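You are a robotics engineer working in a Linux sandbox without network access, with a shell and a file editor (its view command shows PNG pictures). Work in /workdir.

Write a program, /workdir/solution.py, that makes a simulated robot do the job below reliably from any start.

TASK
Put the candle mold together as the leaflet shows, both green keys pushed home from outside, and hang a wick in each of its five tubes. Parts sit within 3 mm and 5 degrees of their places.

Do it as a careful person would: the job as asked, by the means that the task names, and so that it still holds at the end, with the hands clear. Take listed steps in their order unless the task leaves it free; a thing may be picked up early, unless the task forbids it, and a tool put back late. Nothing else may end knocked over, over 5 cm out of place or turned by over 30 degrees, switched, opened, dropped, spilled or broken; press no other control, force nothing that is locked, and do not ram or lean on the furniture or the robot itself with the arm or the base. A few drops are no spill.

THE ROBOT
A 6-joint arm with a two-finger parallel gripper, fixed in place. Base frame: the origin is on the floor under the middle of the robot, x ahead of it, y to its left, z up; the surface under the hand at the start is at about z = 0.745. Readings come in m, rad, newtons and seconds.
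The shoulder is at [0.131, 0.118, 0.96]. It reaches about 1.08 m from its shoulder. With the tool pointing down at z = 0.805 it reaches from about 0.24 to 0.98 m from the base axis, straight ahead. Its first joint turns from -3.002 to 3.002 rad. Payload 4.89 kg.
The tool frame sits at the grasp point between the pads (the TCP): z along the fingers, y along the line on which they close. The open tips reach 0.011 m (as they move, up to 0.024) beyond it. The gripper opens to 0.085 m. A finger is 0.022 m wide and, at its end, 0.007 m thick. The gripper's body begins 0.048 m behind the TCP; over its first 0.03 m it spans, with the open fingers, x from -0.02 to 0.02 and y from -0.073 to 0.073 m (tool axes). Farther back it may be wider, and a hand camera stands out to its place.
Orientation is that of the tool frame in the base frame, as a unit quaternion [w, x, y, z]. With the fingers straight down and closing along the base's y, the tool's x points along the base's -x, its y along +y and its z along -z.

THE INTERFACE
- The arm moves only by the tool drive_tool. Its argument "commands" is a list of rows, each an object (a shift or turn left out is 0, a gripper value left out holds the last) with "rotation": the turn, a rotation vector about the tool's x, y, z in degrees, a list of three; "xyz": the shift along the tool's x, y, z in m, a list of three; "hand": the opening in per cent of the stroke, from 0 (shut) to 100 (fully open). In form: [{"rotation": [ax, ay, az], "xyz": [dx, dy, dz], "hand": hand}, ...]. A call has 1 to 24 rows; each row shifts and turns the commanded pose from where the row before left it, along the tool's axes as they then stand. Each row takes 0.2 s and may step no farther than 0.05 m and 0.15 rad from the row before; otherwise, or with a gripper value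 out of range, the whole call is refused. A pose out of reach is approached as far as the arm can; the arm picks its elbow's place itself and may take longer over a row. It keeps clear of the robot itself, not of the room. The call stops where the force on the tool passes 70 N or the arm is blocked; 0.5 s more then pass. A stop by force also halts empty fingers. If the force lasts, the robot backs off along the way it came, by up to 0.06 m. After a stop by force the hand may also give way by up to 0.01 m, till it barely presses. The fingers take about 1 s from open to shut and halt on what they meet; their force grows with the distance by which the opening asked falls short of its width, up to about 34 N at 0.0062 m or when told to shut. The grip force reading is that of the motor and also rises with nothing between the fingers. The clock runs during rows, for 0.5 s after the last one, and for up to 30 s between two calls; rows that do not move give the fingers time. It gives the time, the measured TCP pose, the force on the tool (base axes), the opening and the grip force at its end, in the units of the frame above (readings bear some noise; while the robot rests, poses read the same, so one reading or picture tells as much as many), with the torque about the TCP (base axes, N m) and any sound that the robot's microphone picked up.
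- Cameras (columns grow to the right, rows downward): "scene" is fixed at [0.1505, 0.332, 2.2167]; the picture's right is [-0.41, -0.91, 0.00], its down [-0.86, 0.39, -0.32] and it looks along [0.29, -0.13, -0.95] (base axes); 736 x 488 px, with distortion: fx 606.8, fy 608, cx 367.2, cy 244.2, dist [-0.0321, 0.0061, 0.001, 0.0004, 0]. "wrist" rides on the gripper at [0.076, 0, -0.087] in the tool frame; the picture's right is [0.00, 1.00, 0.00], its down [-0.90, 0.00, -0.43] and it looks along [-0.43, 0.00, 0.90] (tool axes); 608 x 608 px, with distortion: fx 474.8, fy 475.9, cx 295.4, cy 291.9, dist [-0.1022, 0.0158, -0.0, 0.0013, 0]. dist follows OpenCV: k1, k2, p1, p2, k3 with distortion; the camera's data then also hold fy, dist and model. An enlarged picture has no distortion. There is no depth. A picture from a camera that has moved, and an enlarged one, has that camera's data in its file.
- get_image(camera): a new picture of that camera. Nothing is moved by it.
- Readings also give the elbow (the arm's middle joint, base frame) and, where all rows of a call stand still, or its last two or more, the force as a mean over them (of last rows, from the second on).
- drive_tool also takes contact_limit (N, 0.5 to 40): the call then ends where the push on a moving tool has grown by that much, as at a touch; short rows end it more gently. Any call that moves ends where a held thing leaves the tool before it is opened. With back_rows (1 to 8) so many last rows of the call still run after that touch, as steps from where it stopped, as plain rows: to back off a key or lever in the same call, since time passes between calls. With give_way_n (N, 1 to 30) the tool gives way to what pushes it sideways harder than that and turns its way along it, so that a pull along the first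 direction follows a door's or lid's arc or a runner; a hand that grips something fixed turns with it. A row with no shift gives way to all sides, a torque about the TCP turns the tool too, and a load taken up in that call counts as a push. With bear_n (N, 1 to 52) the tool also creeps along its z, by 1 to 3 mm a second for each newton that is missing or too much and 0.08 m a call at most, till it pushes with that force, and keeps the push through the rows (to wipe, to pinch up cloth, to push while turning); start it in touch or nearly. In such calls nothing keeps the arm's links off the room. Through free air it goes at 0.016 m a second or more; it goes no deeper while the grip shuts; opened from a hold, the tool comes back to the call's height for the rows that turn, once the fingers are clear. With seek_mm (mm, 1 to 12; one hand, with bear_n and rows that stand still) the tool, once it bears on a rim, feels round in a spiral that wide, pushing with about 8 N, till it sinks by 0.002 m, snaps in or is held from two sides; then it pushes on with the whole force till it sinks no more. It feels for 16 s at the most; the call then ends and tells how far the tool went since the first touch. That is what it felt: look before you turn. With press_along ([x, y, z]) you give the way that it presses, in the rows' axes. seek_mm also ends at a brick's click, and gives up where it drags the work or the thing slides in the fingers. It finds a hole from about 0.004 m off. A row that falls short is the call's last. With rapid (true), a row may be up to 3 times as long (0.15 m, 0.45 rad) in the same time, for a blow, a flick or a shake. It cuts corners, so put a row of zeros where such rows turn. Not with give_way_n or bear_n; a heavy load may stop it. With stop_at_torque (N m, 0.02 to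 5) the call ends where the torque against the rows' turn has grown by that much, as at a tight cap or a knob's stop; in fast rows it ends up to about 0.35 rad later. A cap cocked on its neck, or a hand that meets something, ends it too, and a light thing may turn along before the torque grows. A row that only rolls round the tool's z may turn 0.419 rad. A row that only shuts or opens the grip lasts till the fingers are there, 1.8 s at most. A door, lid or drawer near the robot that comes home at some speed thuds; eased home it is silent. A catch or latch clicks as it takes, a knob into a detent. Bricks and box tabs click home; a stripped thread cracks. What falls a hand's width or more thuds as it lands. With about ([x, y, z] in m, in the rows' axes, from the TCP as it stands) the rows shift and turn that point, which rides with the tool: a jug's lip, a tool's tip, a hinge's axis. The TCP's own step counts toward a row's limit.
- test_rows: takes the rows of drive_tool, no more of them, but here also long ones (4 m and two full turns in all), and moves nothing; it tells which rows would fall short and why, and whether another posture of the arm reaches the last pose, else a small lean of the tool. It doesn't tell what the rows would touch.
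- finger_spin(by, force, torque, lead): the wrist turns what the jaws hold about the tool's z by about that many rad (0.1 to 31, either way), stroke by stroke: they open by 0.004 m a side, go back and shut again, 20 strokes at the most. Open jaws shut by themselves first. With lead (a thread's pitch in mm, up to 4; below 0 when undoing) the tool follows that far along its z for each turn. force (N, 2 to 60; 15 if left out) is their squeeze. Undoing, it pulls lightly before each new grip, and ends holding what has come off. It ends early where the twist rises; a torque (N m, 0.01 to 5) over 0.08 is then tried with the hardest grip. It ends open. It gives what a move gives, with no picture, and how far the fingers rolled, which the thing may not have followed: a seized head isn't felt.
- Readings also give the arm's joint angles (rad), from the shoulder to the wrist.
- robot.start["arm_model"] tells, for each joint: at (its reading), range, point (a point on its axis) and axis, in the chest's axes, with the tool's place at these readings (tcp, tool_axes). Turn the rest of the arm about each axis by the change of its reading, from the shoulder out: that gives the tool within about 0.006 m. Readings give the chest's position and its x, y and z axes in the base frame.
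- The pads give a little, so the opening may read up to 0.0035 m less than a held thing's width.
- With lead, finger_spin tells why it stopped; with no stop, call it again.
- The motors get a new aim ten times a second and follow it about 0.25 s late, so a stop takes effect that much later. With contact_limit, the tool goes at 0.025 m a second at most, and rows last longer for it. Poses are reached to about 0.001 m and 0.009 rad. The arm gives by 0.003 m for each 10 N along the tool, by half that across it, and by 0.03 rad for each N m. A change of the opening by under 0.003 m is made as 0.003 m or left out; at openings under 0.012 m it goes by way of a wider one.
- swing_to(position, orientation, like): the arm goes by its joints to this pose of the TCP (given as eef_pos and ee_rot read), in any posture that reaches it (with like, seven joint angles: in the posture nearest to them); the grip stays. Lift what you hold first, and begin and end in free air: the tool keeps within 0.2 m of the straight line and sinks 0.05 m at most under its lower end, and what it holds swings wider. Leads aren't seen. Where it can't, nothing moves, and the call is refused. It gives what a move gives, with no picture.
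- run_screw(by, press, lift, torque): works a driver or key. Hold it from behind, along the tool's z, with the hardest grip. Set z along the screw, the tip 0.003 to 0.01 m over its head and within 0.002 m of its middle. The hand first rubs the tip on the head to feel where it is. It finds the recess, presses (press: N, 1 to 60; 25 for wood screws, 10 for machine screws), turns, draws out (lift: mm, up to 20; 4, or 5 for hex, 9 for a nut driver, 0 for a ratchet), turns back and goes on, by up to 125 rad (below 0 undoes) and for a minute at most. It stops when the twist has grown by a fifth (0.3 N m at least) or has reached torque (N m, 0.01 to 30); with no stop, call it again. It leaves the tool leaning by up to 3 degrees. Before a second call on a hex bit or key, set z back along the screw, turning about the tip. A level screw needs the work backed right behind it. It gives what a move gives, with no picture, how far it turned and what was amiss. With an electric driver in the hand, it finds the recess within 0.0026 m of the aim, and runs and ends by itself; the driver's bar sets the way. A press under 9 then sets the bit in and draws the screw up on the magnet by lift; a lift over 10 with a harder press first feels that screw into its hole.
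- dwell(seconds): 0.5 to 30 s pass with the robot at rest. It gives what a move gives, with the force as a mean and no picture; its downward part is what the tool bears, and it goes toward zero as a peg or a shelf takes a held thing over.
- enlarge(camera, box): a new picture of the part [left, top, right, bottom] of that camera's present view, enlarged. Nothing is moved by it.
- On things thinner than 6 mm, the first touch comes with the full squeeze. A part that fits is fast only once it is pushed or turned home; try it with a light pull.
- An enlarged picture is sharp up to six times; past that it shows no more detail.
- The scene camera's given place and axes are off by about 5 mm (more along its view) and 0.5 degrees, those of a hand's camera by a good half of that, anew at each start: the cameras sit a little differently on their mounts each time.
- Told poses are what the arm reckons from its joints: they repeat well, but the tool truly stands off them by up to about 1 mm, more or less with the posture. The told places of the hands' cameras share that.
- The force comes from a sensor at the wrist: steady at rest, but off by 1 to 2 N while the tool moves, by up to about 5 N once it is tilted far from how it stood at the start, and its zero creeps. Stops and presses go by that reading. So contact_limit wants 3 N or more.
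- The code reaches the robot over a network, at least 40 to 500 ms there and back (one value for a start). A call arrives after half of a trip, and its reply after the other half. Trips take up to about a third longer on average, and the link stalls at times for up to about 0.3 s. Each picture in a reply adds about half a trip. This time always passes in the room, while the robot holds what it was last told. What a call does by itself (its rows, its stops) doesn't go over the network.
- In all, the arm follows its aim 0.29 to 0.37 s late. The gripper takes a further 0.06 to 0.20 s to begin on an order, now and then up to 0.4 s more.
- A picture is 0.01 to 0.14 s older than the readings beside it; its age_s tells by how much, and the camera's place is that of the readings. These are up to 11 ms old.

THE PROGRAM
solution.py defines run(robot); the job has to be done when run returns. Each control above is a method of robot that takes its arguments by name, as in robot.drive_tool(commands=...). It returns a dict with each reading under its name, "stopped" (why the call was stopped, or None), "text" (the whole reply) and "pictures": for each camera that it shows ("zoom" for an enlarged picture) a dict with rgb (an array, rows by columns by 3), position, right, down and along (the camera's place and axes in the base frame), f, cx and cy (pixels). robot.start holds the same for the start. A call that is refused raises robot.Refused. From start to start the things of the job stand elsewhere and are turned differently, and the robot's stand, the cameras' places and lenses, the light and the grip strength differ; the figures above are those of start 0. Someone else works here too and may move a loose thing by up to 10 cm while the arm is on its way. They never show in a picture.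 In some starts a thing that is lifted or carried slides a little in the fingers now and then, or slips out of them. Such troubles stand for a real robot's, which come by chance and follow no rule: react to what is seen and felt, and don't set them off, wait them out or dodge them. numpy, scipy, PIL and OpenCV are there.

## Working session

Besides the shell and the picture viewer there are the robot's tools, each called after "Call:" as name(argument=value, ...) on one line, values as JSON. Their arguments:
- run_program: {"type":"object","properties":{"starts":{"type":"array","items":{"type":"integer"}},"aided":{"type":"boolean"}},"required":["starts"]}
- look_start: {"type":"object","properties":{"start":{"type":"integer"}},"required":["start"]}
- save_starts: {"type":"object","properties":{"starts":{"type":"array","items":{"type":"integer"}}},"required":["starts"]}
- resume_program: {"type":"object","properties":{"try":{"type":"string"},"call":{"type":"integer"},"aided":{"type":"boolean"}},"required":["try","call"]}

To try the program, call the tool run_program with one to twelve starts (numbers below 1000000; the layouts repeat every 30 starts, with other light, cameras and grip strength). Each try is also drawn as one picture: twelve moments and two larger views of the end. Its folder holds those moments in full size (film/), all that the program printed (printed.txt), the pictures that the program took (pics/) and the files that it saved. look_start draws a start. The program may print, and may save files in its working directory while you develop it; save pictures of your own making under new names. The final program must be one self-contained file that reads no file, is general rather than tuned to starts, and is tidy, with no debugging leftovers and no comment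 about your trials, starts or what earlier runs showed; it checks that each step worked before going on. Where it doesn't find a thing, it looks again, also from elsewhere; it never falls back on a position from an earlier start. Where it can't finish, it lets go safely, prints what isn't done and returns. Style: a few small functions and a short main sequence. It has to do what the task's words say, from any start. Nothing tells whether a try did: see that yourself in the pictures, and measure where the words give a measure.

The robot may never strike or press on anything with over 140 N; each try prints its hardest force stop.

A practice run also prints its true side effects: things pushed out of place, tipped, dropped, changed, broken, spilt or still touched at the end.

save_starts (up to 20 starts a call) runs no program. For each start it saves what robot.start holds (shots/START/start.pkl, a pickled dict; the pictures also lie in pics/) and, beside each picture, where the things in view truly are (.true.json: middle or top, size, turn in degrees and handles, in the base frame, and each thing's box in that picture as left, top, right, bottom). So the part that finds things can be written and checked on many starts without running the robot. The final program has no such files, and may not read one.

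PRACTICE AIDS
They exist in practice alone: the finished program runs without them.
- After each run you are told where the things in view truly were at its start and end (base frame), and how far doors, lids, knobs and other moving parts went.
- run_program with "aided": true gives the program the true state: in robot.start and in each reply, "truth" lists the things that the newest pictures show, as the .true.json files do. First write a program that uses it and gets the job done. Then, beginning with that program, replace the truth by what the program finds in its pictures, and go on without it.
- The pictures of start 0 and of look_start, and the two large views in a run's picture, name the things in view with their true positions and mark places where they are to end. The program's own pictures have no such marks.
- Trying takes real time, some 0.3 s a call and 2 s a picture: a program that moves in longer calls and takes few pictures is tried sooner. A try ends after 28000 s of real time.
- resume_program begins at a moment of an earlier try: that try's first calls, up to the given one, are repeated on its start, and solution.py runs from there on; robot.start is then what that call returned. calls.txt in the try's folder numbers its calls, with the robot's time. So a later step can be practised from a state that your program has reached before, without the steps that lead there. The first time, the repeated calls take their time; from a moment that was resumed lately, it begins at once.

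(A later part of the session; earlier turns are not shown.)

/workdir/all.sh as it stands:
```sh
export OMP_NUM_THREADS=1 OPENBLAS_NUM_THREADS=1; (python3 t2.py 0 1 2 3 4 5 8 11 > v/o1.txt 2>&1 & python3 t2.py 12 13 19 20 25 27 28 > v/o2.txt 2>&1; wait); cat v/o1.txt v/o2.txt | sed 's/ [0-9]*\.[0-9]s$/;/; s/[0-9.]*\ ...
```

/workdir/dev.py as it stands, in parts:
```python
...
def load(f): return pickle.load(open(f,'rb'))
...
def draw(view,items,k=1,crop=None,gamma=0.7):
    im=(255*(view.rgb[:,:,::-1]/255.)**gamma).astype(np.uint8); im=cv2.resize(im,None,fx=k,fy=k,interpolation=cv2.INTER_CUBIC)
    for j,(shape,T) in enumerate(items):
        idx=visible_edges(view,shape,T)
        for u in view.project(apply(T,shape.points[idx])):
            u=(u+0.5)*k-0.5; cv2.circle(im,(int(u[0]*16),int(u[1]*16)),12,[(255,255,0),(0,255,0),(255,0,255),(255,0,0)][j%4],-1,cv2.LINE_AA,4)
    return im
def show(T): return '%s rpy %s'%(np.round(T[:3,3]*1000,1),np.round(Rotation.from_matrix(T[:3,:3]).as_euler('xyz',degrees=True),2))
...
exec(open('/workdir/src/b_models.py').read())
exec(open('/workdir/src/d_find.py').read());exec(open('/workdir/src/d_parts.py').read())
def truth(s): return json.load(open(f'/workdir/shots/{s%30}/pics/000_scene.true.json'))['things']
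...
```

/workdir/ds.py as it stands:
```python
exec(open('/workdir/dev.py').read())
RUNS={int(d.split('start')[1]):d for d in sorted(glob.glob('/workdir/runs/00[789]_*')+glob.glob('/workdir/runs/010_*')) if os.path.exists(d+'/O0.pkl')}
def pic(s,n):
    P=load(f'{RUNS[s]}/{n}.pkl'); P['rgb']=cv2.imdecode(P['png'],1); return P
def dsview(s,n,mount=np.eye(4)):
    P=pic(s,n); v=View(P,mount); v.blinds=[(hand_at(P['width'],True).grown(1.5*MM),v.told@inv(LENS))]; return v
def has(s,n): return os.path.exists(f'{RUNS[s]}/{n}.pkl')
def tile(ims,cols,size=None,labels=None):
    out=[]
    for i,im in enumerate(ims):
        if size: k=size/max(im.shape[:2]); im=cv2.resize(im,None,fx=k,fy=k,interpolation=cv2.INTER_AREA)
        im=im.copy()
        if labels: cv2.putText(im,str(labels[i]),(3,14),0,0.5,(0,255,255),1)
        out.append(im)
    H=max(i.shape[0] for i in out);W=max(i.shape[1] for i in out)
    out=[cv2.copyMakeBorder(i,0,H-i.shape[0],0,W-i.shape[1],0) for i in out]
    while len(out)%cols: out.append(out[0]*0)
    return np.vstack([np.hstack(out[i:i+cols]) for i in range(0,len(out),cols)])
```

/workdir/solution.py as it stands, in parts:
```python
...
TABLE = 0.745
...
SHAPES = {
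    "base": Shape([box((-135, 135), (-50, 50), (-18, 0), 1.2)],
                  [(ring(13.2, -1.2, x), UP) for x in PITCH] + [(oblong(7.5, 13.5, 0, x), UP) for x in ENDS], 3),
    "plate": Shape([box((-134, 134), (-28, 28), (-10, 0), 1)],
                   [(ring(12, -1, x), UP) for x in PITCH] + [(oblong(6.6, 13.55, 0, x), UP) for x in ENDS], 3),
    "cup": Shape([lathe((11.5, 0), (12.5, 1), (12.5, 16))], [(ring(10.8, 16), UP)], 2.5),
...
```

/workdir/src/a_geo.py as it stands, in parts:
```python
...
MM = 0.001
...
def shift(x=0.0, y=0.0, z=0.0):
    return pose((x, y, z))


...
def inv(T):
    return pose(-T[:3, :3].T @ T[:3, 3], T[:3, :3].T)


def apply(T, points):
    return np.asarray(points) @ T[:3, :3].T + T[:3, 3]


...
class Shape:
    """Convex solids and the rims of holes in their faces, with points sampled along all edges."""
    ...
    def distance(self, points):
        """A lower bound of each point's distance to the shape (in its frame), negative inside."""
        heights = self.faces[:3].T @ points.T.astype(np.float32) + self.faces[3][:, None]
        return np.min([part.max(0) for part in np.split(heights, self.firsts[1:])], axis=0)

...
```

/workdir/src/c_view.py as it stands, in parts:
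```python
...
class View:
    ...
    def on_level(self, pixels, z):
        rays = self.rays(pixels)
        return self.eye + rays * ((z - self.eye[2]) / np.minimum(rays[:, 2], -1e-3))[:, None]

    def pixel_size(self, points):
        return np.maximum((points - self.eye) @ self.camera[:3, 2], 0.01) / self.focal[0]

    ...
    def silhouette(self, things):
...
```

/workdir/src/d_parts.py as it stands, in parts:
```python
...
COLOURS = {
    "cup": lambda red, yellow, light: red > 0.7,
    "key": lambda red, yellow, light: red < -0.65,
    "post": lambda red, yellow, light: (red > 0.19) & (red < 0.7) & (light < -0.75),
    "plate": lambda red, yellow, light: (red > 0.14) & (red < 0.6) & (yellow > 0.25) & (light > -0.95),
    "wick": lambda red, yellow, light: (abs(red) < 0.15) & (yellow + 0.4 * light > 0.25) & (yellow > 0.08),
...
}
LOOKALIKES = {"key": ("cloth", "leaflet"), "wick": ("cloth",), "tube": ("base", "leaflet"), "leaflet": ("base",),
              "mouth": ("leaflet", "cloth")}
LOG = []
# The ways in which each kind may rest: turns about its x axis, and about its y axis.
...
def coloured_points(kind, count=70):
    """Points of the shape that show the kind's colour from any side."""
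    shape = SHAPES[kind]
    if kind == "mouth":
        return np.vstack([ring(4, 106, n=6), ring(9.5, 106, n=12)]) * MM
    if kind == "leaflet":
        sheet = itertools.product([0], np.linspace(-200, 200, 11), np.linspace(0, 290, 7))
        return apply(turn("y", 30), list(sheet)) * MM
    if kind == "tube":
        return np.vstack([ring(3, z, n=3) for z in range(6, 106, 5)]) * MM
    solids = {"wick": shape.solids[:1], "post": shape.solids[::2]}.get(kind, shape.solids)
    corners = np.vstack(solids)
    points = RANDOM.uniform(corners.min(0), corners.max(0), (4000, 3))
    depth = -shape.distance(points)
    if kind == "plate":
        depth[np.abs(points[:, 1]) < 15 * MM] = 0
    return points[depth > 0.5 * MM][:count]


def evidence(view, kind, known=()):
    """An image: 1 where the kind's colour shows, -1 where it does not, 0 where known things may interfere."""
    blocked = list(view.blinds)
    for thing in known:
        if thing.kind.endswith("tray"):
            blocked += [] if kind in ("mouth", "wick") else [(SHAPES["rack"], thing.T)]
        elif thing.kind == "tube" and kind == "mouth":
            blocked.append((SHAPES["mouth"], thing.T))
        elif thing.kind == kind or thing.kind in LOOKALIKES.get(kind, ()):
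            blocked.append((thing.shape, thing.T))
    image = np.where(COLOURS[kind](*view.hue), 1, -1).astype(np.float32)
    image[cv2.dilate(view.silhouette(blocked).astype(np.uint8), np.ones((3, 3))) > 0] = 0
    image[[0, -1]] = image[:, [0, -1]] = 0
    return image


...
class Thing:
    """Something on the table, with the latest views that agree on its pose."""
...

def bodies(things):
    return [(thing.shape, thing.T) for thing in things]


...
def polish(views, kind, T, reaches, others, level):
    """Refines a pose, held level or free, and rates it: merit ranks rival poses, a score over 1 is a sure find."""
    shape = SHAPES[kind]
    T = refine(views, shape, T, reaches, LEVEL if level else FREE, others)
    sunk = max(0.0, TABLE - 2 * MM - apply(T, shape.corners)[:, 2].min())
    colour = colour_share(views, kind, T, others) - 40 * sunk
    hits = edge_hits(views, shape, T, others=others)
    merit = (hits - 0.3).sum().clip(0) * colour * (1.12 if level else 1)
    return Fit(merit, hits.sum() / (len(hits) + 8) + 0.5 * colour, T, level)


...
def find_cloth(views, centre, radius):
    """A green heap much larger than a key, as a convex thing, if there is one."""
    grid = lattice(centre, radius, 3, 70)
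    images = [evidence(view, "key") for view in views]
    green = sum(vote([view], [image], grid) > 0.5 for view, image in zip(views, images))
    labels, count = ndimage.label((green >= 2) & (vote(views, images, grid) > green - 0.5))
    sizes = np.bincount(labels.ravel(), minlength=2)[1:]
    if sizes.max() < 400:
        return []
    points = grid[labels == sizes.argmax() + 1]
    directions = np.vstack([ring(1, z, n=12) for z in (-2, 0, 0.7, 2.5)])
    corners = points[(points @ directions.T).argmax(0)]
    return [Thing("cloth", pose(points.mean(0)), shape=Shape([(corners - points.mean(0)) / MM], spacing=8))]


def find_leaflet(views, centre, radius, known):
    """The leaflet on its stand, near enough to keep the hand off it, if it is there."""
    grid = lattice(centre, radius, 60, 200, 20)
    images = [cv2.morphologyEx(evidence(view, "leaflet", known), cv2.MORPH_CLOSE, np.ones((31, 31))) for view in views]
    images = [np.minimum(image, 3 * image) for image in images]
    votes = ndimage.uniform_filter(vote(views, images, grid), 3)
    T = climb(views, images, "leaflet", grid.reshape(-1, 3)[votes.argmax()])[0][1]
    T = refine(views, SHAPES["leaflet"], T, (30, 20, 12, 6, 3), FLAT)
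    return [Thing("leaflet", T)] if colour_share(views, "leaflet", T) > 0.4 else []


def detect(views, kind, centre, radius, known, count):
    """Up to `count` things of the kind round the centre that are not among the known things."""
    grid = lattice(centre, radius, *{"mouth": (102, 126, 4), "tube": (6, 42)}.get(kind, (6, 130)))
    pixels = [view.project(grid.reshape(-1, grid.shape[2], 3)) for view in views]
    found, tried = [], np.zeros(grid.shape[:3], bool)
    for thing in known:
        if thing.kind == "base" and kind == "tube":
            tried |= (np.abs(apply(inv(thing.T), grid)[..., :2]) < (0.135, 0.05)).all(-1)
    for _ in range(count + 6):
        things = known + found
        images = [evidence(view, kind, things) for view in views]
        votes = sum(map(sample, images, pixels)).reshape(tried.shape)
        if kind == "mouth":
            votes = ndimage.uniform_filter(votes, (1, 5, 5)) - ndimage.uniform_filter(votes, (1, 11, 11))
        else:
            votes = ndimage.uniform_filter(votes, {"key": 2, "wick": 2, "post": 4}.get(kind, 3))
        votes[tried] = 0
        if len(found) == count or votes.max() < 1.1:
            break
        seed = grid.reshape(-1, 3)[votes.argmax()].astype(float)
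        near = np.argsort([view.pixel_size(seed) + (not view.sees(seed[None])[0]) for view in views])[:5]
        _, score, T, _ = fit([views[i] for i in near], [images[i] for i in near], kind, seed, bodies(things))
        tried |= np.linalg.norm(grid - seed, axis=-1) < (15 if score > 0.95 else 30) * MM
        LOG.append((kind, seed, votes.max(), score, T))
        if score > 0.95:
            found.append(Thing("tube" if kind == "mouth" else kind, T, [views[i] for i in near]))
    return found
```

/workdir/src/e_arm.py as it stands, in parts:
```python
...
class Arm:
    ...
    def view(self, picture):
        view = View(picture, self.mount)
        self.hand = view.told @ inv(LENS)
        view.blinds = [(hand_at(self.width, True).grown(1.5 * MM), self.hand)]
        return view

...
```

View /workdir/v/a.png

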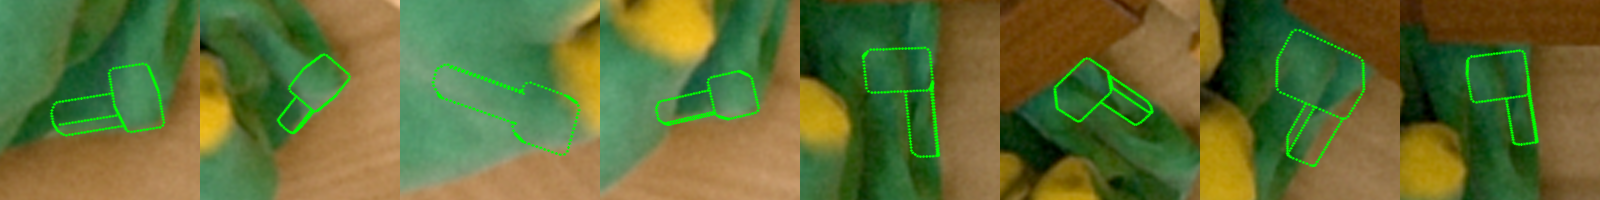

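```bash
cd /workdir && python3 - <<'EOF'
s=open('/workdir/src/d_parts.py').read()
s=s.replace('''    image[[0, -1]] = image[:, [0, -1]] = 0
''','''    if kind == "key":
        _, labels, stats, middles = cv2.connectedComponentsWithStats((COLOURS[kind](*view.hue)).astype(np.uint8))
        widths = np.sqrt(stats[:, cv2.CC_STAT_AREA]) * view.pixel_size(view.on_level(middles, TABLE))
        image[(widths > 45 * MM)[labels] & (labels > 0)] = 0
    if kind in ("cloth", "leaflet"):
        image = cv2.morphologyEx(image, cv2.MORPH_CLOSE, np.ones((41, 41)))
    image[[0, -1]] = image[:, [0, -1]] = 0
''')
s=s.replace('''    "post": lambda''','''    "cloth": lambda red, yellow, light: red < -0.55,
    "post": lambda''')
s=s.replace('''    images = [evidence(view, "key") for view in views]''','''    images = [evidence(view, "cloth") for view in views]''')
s=s.replace('''    images = [cv2.morphologyEx(evidence(view, "leaflet", known), cv2.MORPH_CLOSE, np.ones((31, 31))) for view in views]
    images = [np.minimum(image, 3 * image) for image in images]
''','''    images = [np.minimum(image, 3 * image) for image in (evidence(view, "leaflet", known) for view in views)]
''')
s=s.replace('''        tried |= np.linalg.norm(grid - seed, axis=-1) < (15 if score > 0.95 else 30) * MM
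        LOG.append((kind, seed, votes.max(), score, T))
        if score > 0.95:
            found.append(Thing("tube" if kind == "mouth" else kind, T, [views[i] for i in near]))
''','''        tried |= np.linalg.norm(grid - seed, axis=-1) < 20 * MM
        LOG.append((kind, seed, votes.max(), score, T))
        thing = Thing("tube" if kind == "mouth" else kind, T, [views[i] for i in near])
        if score > (0.85 if kind == "mouth" else 1.0) and not any(thing.overlaps(other) for other in things):
            found.append(thing)
''')
s=s.replace('''

def bodies(things):''','''
    def overlaps(self, other):
        points = apply(inv(other.T) @ self.T, coloured_points(self.looks))
        return other.kind not in ("base", "plate", "cloth") and (other.shape.distance(points) < 0.5 * MM).mean() > 0.3


def bodies(things):''')
open('/workdir/src/d_parts.py','w').write(s)
EOF
bash all.sh
```

```text
plate 1.33; mouth 1.19 1.19 1.13 0.42 0.48 0.33 0.43 0.42 0.00 1.16 0.38; post 0.70 0.74 0.75 0.72 0.63 0.84 0.84 1.30; cup 1.16 1.23 1.20 1.15 1.23; key 1.36 1.33; tube 1.07 0.79 0.33 0.41; wick 1.25 1.18 0.60 1.21 1.28 1.24;0 [cup d2.3 a5 cup d1.1 a7 tube d112.8 a0] tilts [plate 0 post 0 key 0 key 0] 80s
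plate 1.38; mouth 1.23 1.21 1.13 1.05 1.05; post 1.36 1.33; cup 1.22 1.32 1.23 1.24 1.22; key 1.27 1.36; tube ; wick 1.23 1.20 1.16 1.13 1.14;1 [cup d1.3 a5] tilts [plate 0 post 0 post 90 key 0 key 90] 36s
plate 1.28; mouth 0.98 1.01 0.97 1.16 0.42 0.68 0.17 0.50 0.66 0.36 0.59; post 1.26 1.25; cup 1.27 1.17 1.23 1.22 1.19; key 1.36 1.23; tube 1.20; wick 1.17 1.15 1.23 1.12;2 [wick d50.0 a0] tilts [plate 0 post 0 post 0 key 0 key 0] 32s
plate 1.32; mouth 1.09 1.02 1.08 1.11 0.48 0.41 0.49 0.66 1.08 0.92; post 1.29 1.28; cup 1.23 1.24 1.17 1.16 1.17; key 1.36 1.35; tube ; wick 1.15 1.18 1.20 1.22 1.14;3 [] tilts [plate 0 post 0 post 0 key 90 key 0] 38s
plate 1.30; mouth 1.12 1.03 1.03 1.08 0.97; post 1.23 1.23; cup 1.13 1.25 1.17 1.22 1.32; key 1.29 1.33; tube ; wick 1.21 1.27 1.10 0.70 1.02 1.10;4 [cup d1.9 a6 wick d4.1 a0 cup d2.0 a6 wick d49.9 a0 cup d2.0 a6] tilts [plate 0 post 90 post 90 key 0 key 0] 50s
plate 1.35; mouth 1.09 1.20 1.16 1.31 0.93; post 1.26 1.31; cup 1.23 1.29 1.24 1.26 1.27; key 1.35 1.35; tube ; wick 1.23 1.20 1.27 1.22 1.20;5 [] tilts [plate 0 post 0 post 0 key 0 key 0] 19s
plate 1.26; mouth 1.13 0.89 1.04 0.95 0.91; post 1.15 1.16; cup 1.10 1.23 1.09 1.35 1.09; key 1.25 1.28; tube ; wick 1.12 1.14 1.09 1.20 1.15;8 [cup d2.3 a8 cup d4.0 a0] tilts [plate 0 post 0 post 0 key 0 key 0] 48s
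plate 1.29; mouth 1.13 1.15 1.02 1.15 0.60 0.51 0.47 0.99; post 0.71 0.74 0.65 0.63 1.13 1.30; cup 1.14 1.19 1.17 1.15 1.40; key 1.34 1.39; tube ; wick 1.13 1.22 1.07 1.22 1.17;11 [] tilts [plate 0 post 90 post 0 key 0 key 0] 59s
plate 1.32; mouth 1.06 1.22 1.13 0.96 0.48 0.48 0.46 0.45 0.68 0.42 0.46; post 1.19 1.28; cup 1.22 1.18 1.18 1.21 1.18; key 1.35 1.36; tube 1.15; wick 1.20 1.14 1.18 0.45 1.20 1.17;12 [] tilts [plate 0 post 0 post 0 key 0 key 90] 38s
plate 1.38; mouth 1.17 1.28 1.20 1.08 0.55 0.51 0.44 0.40 0.67 0.42 0.27; post 1.29 1.24; cup 1.15 1.19 1.21 1.19 1.22; key 1.38 1.35; tube 1.06; wick 1.24 1.21 1.19 1.13 1.18;13 [] tilts [plate 0 post 0 post 90 key 0 key 0] 35s
plate 1.40; mouth 1.15 1.10 1.19 1.11 0.60 1.03; post 1.24 1.32; cup 1.25 1.19 1.22 1.22 1.17; key 1.33 1.36; tube ; wick 1.20 1.23 1.22 1.24 1.20;19 [] tilts [plate 0 post 90 post 90 key 0 key 0] 22s
plate 1.38; mouth 1.01 1.02 1.03 1.01 0.92; post 1.36 1.38; cup 1.25 1.28 1.27 1.22 1.27; key 1.44 1.37; tube ; wick 1.27 1.26 1.23 1.22 1.21;20 [] tilts [plate 0 post 0 post 90 key 0 key 0] 21s
plate 1.36; mouth 1.12 1.26 1.08 0.66 0.34 0.41 0.40 0.58 1.09 0.32 0.39; post 1.27 1.26; cup 1.12 1.24 1.20 1.25; key 1.32 1.37; tube 1.22 1.28; wick 1.18 1.24 1.13 1.15 1.20;25 [cup d2.1 a6 cup d79.7 a7 cup d1.3 a7] tilts [plate 0 post 0 post 0 key 0 key 0] 39s
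plate 1.34; mouth 1.24 1.22 1.08 1.16 1.03; post 1.30 1.30; cup 1.20 1.16 1.21 1.38; key 1.38 1.35; tube ; wick 1.20 1.26 1.21 1.24 1.16;27 [cup d91.9 a0] tilts [plate 0 post 0 post 0 key 0 key 89] 27s
plate 1.32; mouth 1.03 1.05 1.14 1.02 0.44 0.43 0.49 0.55 0.43 0.43 0.40; post 1.23 1.24; cup 1.17 1.17 1.18 1.27 1.18; key 1.36 1.34; tube 1.26; wick 1.16 1.10 1.19 1.20 1.16;28 [] tilts [plate 0 post 0 post 0 key 0 key 0] 33s
```

```bash
cd /workdir && cat > t4.py <<'EOF'
import sys
exec(open('/workdir/ds.py').read())
M=load('v/mounts.pkl'); ims=[]
for a in sys.argv[1:]:
    s,ns=a.split(':'); s=int(s)
    W=[Thing(k,T,shape=Shape([c*1000],spacing=8) if c is not None else None) for k,T,c in load(f'v/world{s}.pkl') if 'tray' not in k]
    for n in ns.split(','): ims.append(draw(dsview(s,n,M[s][0]),bodies(W))[:480])
cv2.imwrite('v/a.png',tile(ims,3))
EOF
python3 t4.py 0:L0,L1,L2 25:L1,L3 27:L3
```

```text
(no output)
```

View /workdir/v/a.png

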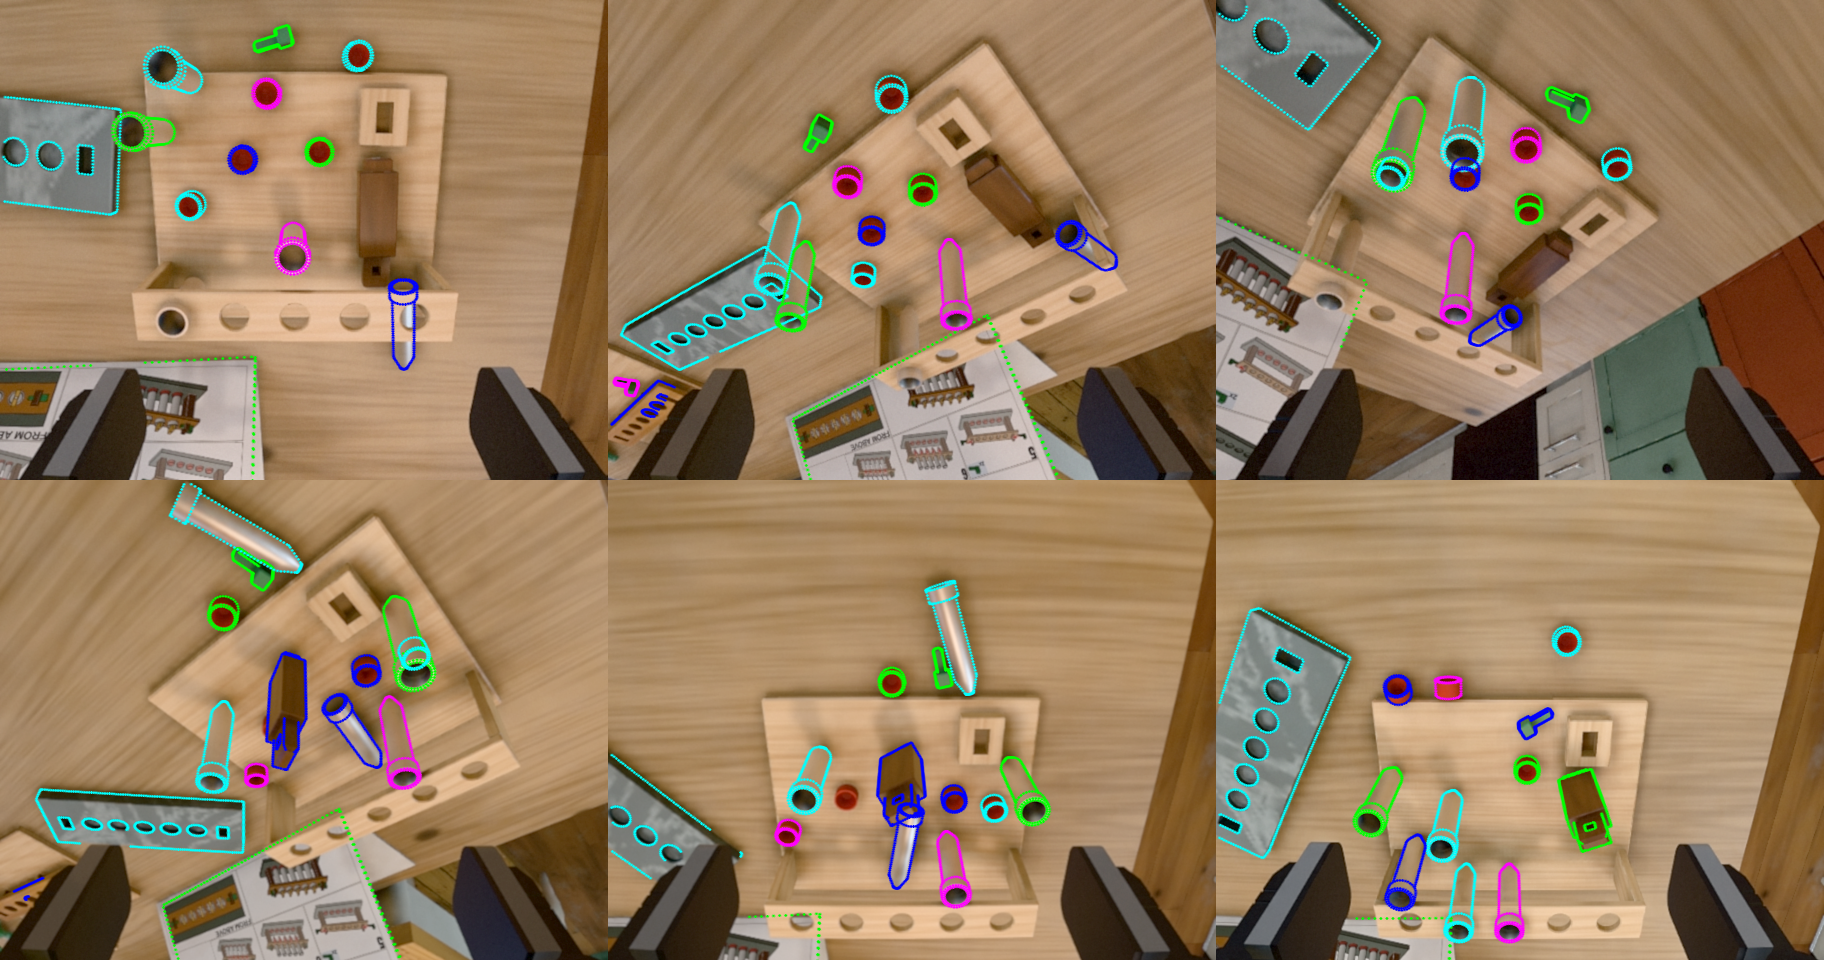

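```bash
cd /workdir && python3 - <<'EOF'
s=open('/workdir/src/d_parts.py').read()
a=s.index('    blocked = list(view.blinds)'); b=s.index('    if kind == "key":\n        _, labels')
s=s[:a]+'''    explained, tall = list(view.blinds), []
    for thing in known:
        if thing.looks == kind or thing.kind in LOOKALIKES.get(kind, ()):
            explained.append((SHAPES.get(thing.looks, thing.shape), thing.T))
        elif thing.kind in ("post", "tube", "tube tray", "wick tray") and kind not in ("mouth", "wick"):
            tall.append((SHAPES["rack"] if thing.kind.endswith("tray") else thing.shape, thing.T))
    image = np.where(COLOURS[kind](*view.hue), 1, np.where(view.silhouette(tall), -0.2, -1)).astype(np.float32)
    image[cv2.dilate(view.silhouette(explained).astype(np.uint8), np.ones((3, 3))) > 0] = 0
'''+s[b:]
a=s.index('LOOKALIKES = '); b=s.index('LOG = []')
s=s[:a]+'''LOOKALIKES = {"key": ("cloth", "leaflet"), "wick": ("cloth",), "tube": ("base", "leaflet", "tube"), "post": ("plate",),
              "leaflet": ("base",)}
'''+s[b:]
s=s.replace("(red > 0.19) & (red < 0.7) & (light < -0.75)","(red > 0.15) & (red < 0.7) & (light < -0.55)")
s=s.replace('''        if thing.kind == "base" and kind == "tube":
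            tried |= (np.abs(apply(inv(thing.T), grid)[..., :2]) < (0.135, 0.05)).all(-1)
''','''        if thing.kind in ("leaflet", "cloth"):
            distance = thing.shape.distance(apply(inv(thing.T), grid.reshape(-1, 3))).reshape(tried.shape)
            tried |= distance < (50 if thing.kind == "leaflet" and kind == "mouth" else 4) * MM
''')
s=s.replace("(1.12 if level else 1)",'(1 if not level else 1.35 if kind == "cup" else 1.12)')
s=s.replace('''votes.max() < 1.1:''','''votes.max() < (0.6 if kind == "wick" else 1.1):''')
open('/workdir/src/d_parts.py','w').write(s)
EOF
bash all.sh | sed 's/ 0\.[0-7][0-9]//g'
```

```text
plate 1.33; mouth 1.19 1.19 1.13 0.92 1.14; post 1.23 1.35; cup 1.13 1.23 1.21 1.16 1.16; key 1.36 1.32; tube 1.06; wick 1.27 1.19 1.18 1.29 1.23;0 [] tilts [plate 0 post 90 post 0 key 0 key 0] 43s
plate 1.38; mouth 1.22 1.19 1.12 1.05 1.05; post 1.37 1.34; cup 1.24 1.20 1.24 1.23 1.23; key 1.29 1.34; tube ; wick 1.22 1.20 1.18 1.16 1.12;1 [] tilts [plate 0 post 0 post 90 key 0 key 90] 35s
plate 1.29; mouth 0.99 1.00 1.14 0.95 0.96; post 1.31 1.31; cup 1.27 1.18 1.24 1.23 1.19; key 1.35 1.23; tube 1.20; wick 1.18 1.15 1.21 1.12 1.17;2 [] tilts [plate 0 post 0 post 0 key 0 key 0] 34s
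plate 1.32; mouth 1.09 1.03 1.07 0.91 1.11; post 1.31 1.30; cup 1.23 1.19 1.18 1.17 1.16; key 1.36 1.36; tube ; wick 1.15 1.18 1.19 1.23 1.14;3 [] tilts [plate 0 post 0 post 0 key 90 key 0] 29s
plate 1.30; mouth 1.10 0.97 1.02 1.01 1.08; post 1.29 1.28; cup 1.13 1.16 1.12 1.16 1.33; key 1.29 1.33; tube ; wick 1.22 1.26 1.11 1.05 1.13;4 [] tilts [plate 0 post 90 post 90 key 0 key 0] 39s
plate 1.35; mouth 1.07 1.18 1.21 1.29 0.92; post 1.33 1.37; cup 1.23 1.28 1.23 1.25 1.27; key 1.37 1.36; tube ; wick 1.23 1.19 1.29 1.22 1.17;5 [] tilts [plate 0 post 0 post 0 key 0 key 0] 24s
plate 1.30; mouth 0.92 1.12 0.88 1.06 0.96; post 1.17 1.18; cup 1.13 1.14 1.10 1.35 1.10; key 1.27 1.26; tube ; wick 1.14 1.16 1.09 1.20 1.14;8 [cup d3.8 a0] tilts [plate 0 post 0 post 0 key 0 key 0] 44s
plate 1.29; mouth 1.14 1.04 1.12 0.98 1.15; post 1.25 1.37; cup 1.14 1.20 1.19 1.16 1.41; key 1.33 1.38; tube ; wick 1.14 1.23 1.08 1.24 1.16;11 [] tilts [plate 0 post 90 post 0 key 0 key 0] 25s
plate 1.32; mouth 1.06 1.12; post 1.25 1.36; cup 1.23 1.20 1.22 1.22 1.19; key 1.33 1.36; tube 0.82 0.84 0.85 0.81 0.81 0.85; wick 1.20 1.15 1.19 1.21 1.17;12 [tube d104.0 a0 tube d57.2 a0 tube d147.7 a-89] tilts [plate 0 post 0 post 0 key 0 key 90] 51s
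plate 1.38; mouth 1.16 1.29 1.19 1.08 1.10; post 1.30 1.27; cup 1.15 1.19 1.20 1.17 1.24; key 1.36 1.34; tube 1.06; wick 1.25 1.22 1.18 1.13 1.16;13 [] tilts [plate 0 post 0 post 90 key 0 key 0] 32s
plate 1.40; mouth 1.16 1.09 1.12 0.99 1.21; post 1.34 1.32; cup 1.26 1.20 1.22 1.22 1.21; key 1.32 1.36; tube ; wick 1.21 1.23 1.20 1.22 1.18;19 [] tilts [plate 0 post 90 post 90 key 0 key 0] 24s
plate 1.39; mouth 1.01 1.01 1.01 1.03 0.94; post 1.39 1.38; cup 1.25 1.29 1.28 1.24 1.28; key 1.43 1.38; tube ; wick 1.28 1.25 1.21 1.21 1.20;20 [] tilts [plate 0 post 0 post 90 key 0 key 0] 22s
plate 1.34; mouth 1.13 1.27 1.08 0.89; post 1.31 1.33; cup 1.12 1.18 1.19 1.20 1.16; key 1.31 1.37; tube 1.22; wick 1.20 1.24 1.13 1.14 1.19;25 [tube d147.0 a-89] tilts [plate 0 post 0 post 0 key 0 key 0] 33s
plate 1.34; mouth 1.23 1.04 1.23 1.16 1.09; post 1.33 1.38; cup 1.20 1.16 1.22 1.38 1.18; key 1.39 1.36; tube ; wick 1.18 1.25 1.20 1.23 1.16;27 [] tilts [plate 0 post 0 post 0 key 0 key 89] 22s
plate 1.32; mouth 1.06 1.02 1.15 1.03; post 1.27 1.29; cup 1.19 1.19 1.19 1.18 1.20; key 1.36 1.33; tube 1.26; wick 1.16 1.09 1.17 1.19 1.16;28 [] tilts [plate 0 post 0 post 0 key 0 key 0] 33s
```

```bash
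cd /workdir && python3 - <<'EOF'
s=open('/workdir/src/d_parts.py').read()
s=s.replace('''    if kind == "key":
        _, labels''','''    if kind == "mouth":
        racks = view.silhouette((SHAPES["rack"], thing.T @ shift(z=z)) for thing in known
                                for z in (0, 12 * MM) if thing.kind == "tube tray")
        image[view.silhouette(bodies(thing for thing in known if thing.kind == "leaflet")) & ~racks] = 0
    if kind == "key":
        _, labels''')
open('/workdir/src/d_parts.py','w').write(s)
EOF
bash all.sh | sed 's/ 0\.[0-7][0-9]//g; s/.*mouth\([^;]*\);.*tube\([^;]*\); wick[^;]*;/\1 |\2 |/; s/tilts.*//'
```

```text
 1.19 1.19 1.13 0.92 1.11 | 1.06 |0 [] 
 1.22 1.19 1.12 1.05 1.05 |  |1 [] 
 0.99 1.00 0.95 1.13 0.97 | 1.20 |2 [] 
 1.09 1.03 1.07 0.91 1.11 |  |3 [] 
 1.10 0.97 1.02 1.01 1.08 |  |4 [] 
 1.07 1.18 1.21 1.29 0.92 |  |5 [] 
 0.93 1.12 0.88 1.06 0.96 |  |8 [cup d3.8 a0] 
 1.14 1.04 1.12 0.98 1.15 |  |11 [] 
 1.06 1.12 | 0.82 0.84 0.85 0.81 0.81 0.85 |12 [tube d104.0 a0 tube d57.2 a0 tube d147.7 a-89] 
 1.16 1.29 1.19 1.08 1.10 | 1.06 |13 [] 
 1.16 1.09 1.12 0.99 1.21 |  |19 [] 
 1.01 1.01 1.01 1.03 0.94 |  |20 [] 
 1.13 1.27 1.08 | 1.22 1.28 |25 [] 
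 1.23 1.01 1.20 1.17 1.08 |  |27 [] 
 1.06 1.02 1.15 1.03 | 1.26 |28 [] 
```

```bash
cd /workdir && cat > t.py <<'EOF'
exec(open('/workdir/ds.py').read())
TR=load('v/trays.pkl')
for s in sorted(RUNS):
    W=load(f'v/world{s}.pkl'); R=inv(TR[s]['wick tray']); L=inv(TR[s]['tube tray'])
    f=lambda T:np.round(T[:3,3]*1000).astype(int).tolist()
    print(s,'plate',[show(R@T) for k,T,c in W if k=='plate'],'posts',[f((L if i==0 else R)@T) for i,T in enumerate([T for k,T,c in W if k=='post'])],'wick',np.round(np.mean([(R@T)[:3,3] for k,T,c in W if k=='wick'],0)*1000,1),'cloth',[(np.round(np.ptp(c,axis=0)*1000),f(R@T)) for k,T,c in W if k=='cloth'])
EOF
python3 t.py
```

```text
0 plate ['[-79.5  -0.1  19.6] rpy [  0.     0.   -89.93]'] posts [[-111, 77, 10], [-159, -80, 17]] wick [ 0.7 -0.  97.9] cloth [(array([222., 222.,  66.]), [-139, -272, 20])]
1 plate ['[-79.5   0.1  19.3] rpy [  0.    -0.   -90.01]'] posts [[-194, -25, 12], [-141, -131, 10]] wick [ 0.5  0.1 98. ] cloth [(array([222., 180.,  66.]), [-109, -269, 20])]
2 plate ['[-80.3   0.   20.3] rpy [  0.     0.   -89.93]'] posts [[-160, 81, 17], [-160, -80, 18]] wick [-0.8  0.2 99.4] cloth [(array([216., 210.,  66.]), [-97, -266, 20])]
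3 plate ['[-79.1   0.2  18.9] rpy [  0.    -0.   -89.97]'] posts [[-85, 32, 12], [-165, 97, 12]] wick [ 0.5 -0.  97.8] cloth [(array([216., 198.,  66.]), [-98, -276, 20])]
4 plate ['[-80.3  -0.1  20.5] rpy [  0.    0.  -89.9]'] posts [[-223, -73, -1], [-221, -58, 7]] wick [-0.3  0.1 99.6] cloth [(array([228., 186.,  66.]), [-195, -238, 20])]
5 plate ['[-79.6  -0.   19.1] rpy [  0.    0.  -89.9]'] posts [[-160, 80, 17], [-160, -81, 17]] wick [ 0.5  0.2 97.7] cloth [(array([264., 150.,  66.]), [-101, -277, 21])]
8 plate ['[-79.5  -0.   20. ] rpy [  0.    -0.   -89.87]'] posts [[-257, -6, 0], [-170, 86, 13]] wick [ 0.3 -0.  98.6] cloth [(array([252., 156.,  66.]), [-119, -276, 20])]
11 plate ['[-79.1  -0.4  19. ] rpy [  0.     0.   -89.95]'] posts [[-117, 89, 10], [-159, -80, 16]] wick [ 1.  -0.2 97.6] cloth [(array([234., 210.,  66.]), [-169, -282, 20])]
12 plate ['[-78.9   0.2  18. ] rpy [  0.    -0.   -90.02]'] posts [[-159, 79, 16], [-159, -80, 15]] wick [ 1.   0.1 96.7] cloth [(array([222., 204.,  66.]), [-134, -279, 20])]
13 plate ['[-79.6   0.   19.4] rpy [  0.     0.   -89.81]'] posts [[-167, 29, 12], [-245, -92, 6]] wick [ 0.4  0.1 98. ] cloth [(array([216., 204.,  66.]), [-99, -262, 21])]
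19 plate ['[-79.6  -0.   20.1] rpy [  0.     0.   -89.93]'] posts [[-233, 43, 6], [-146, -133, 10]] wick [ 0.7  0.1 98.3] cloth [(array([216., 186.,  66.]), [-82, -272, 20])]
20 plate ['[-79.9  -0.2  20.3] rpy [  0.     0.   -89.87]'] posts [[-170, -53, 12], [-243, -106, 0]] wick [ 0.3 -0.  98.8] cloth [(array([216., 204.,  66.]), [-106, -281, 21])]
25 plate ['[-79.5  -0.1  19.7] rpy [-0.    0.   90.17]'] posts [[-139, 0, 12], [-159, -80, 17]] wick [ 0.8  0.1 97.9] cloth [(array([204., 216.,  66.]), [-87, -264, 20])]
27 plate ['[-79.7  -0.1  19.7] rpy [  0.    -0.   -89.83]'] posts [[-114, 72, 12], [-159, -81, 17]] wick [ 0.4 -0.  98.4] cloth [(array([258., 150.,  66.]), [-147, -256, 20])]
28 plate ['[-79.7  -0.3  19.5] rpy [  0.     0.   -89.78]'] posts [[-116, 81, 12], [-160, 108, 11]] wick [ 0.5  0.1 98.2] cloth [(array([228., 216.,  66.]), [-108, -289, 20])]
```

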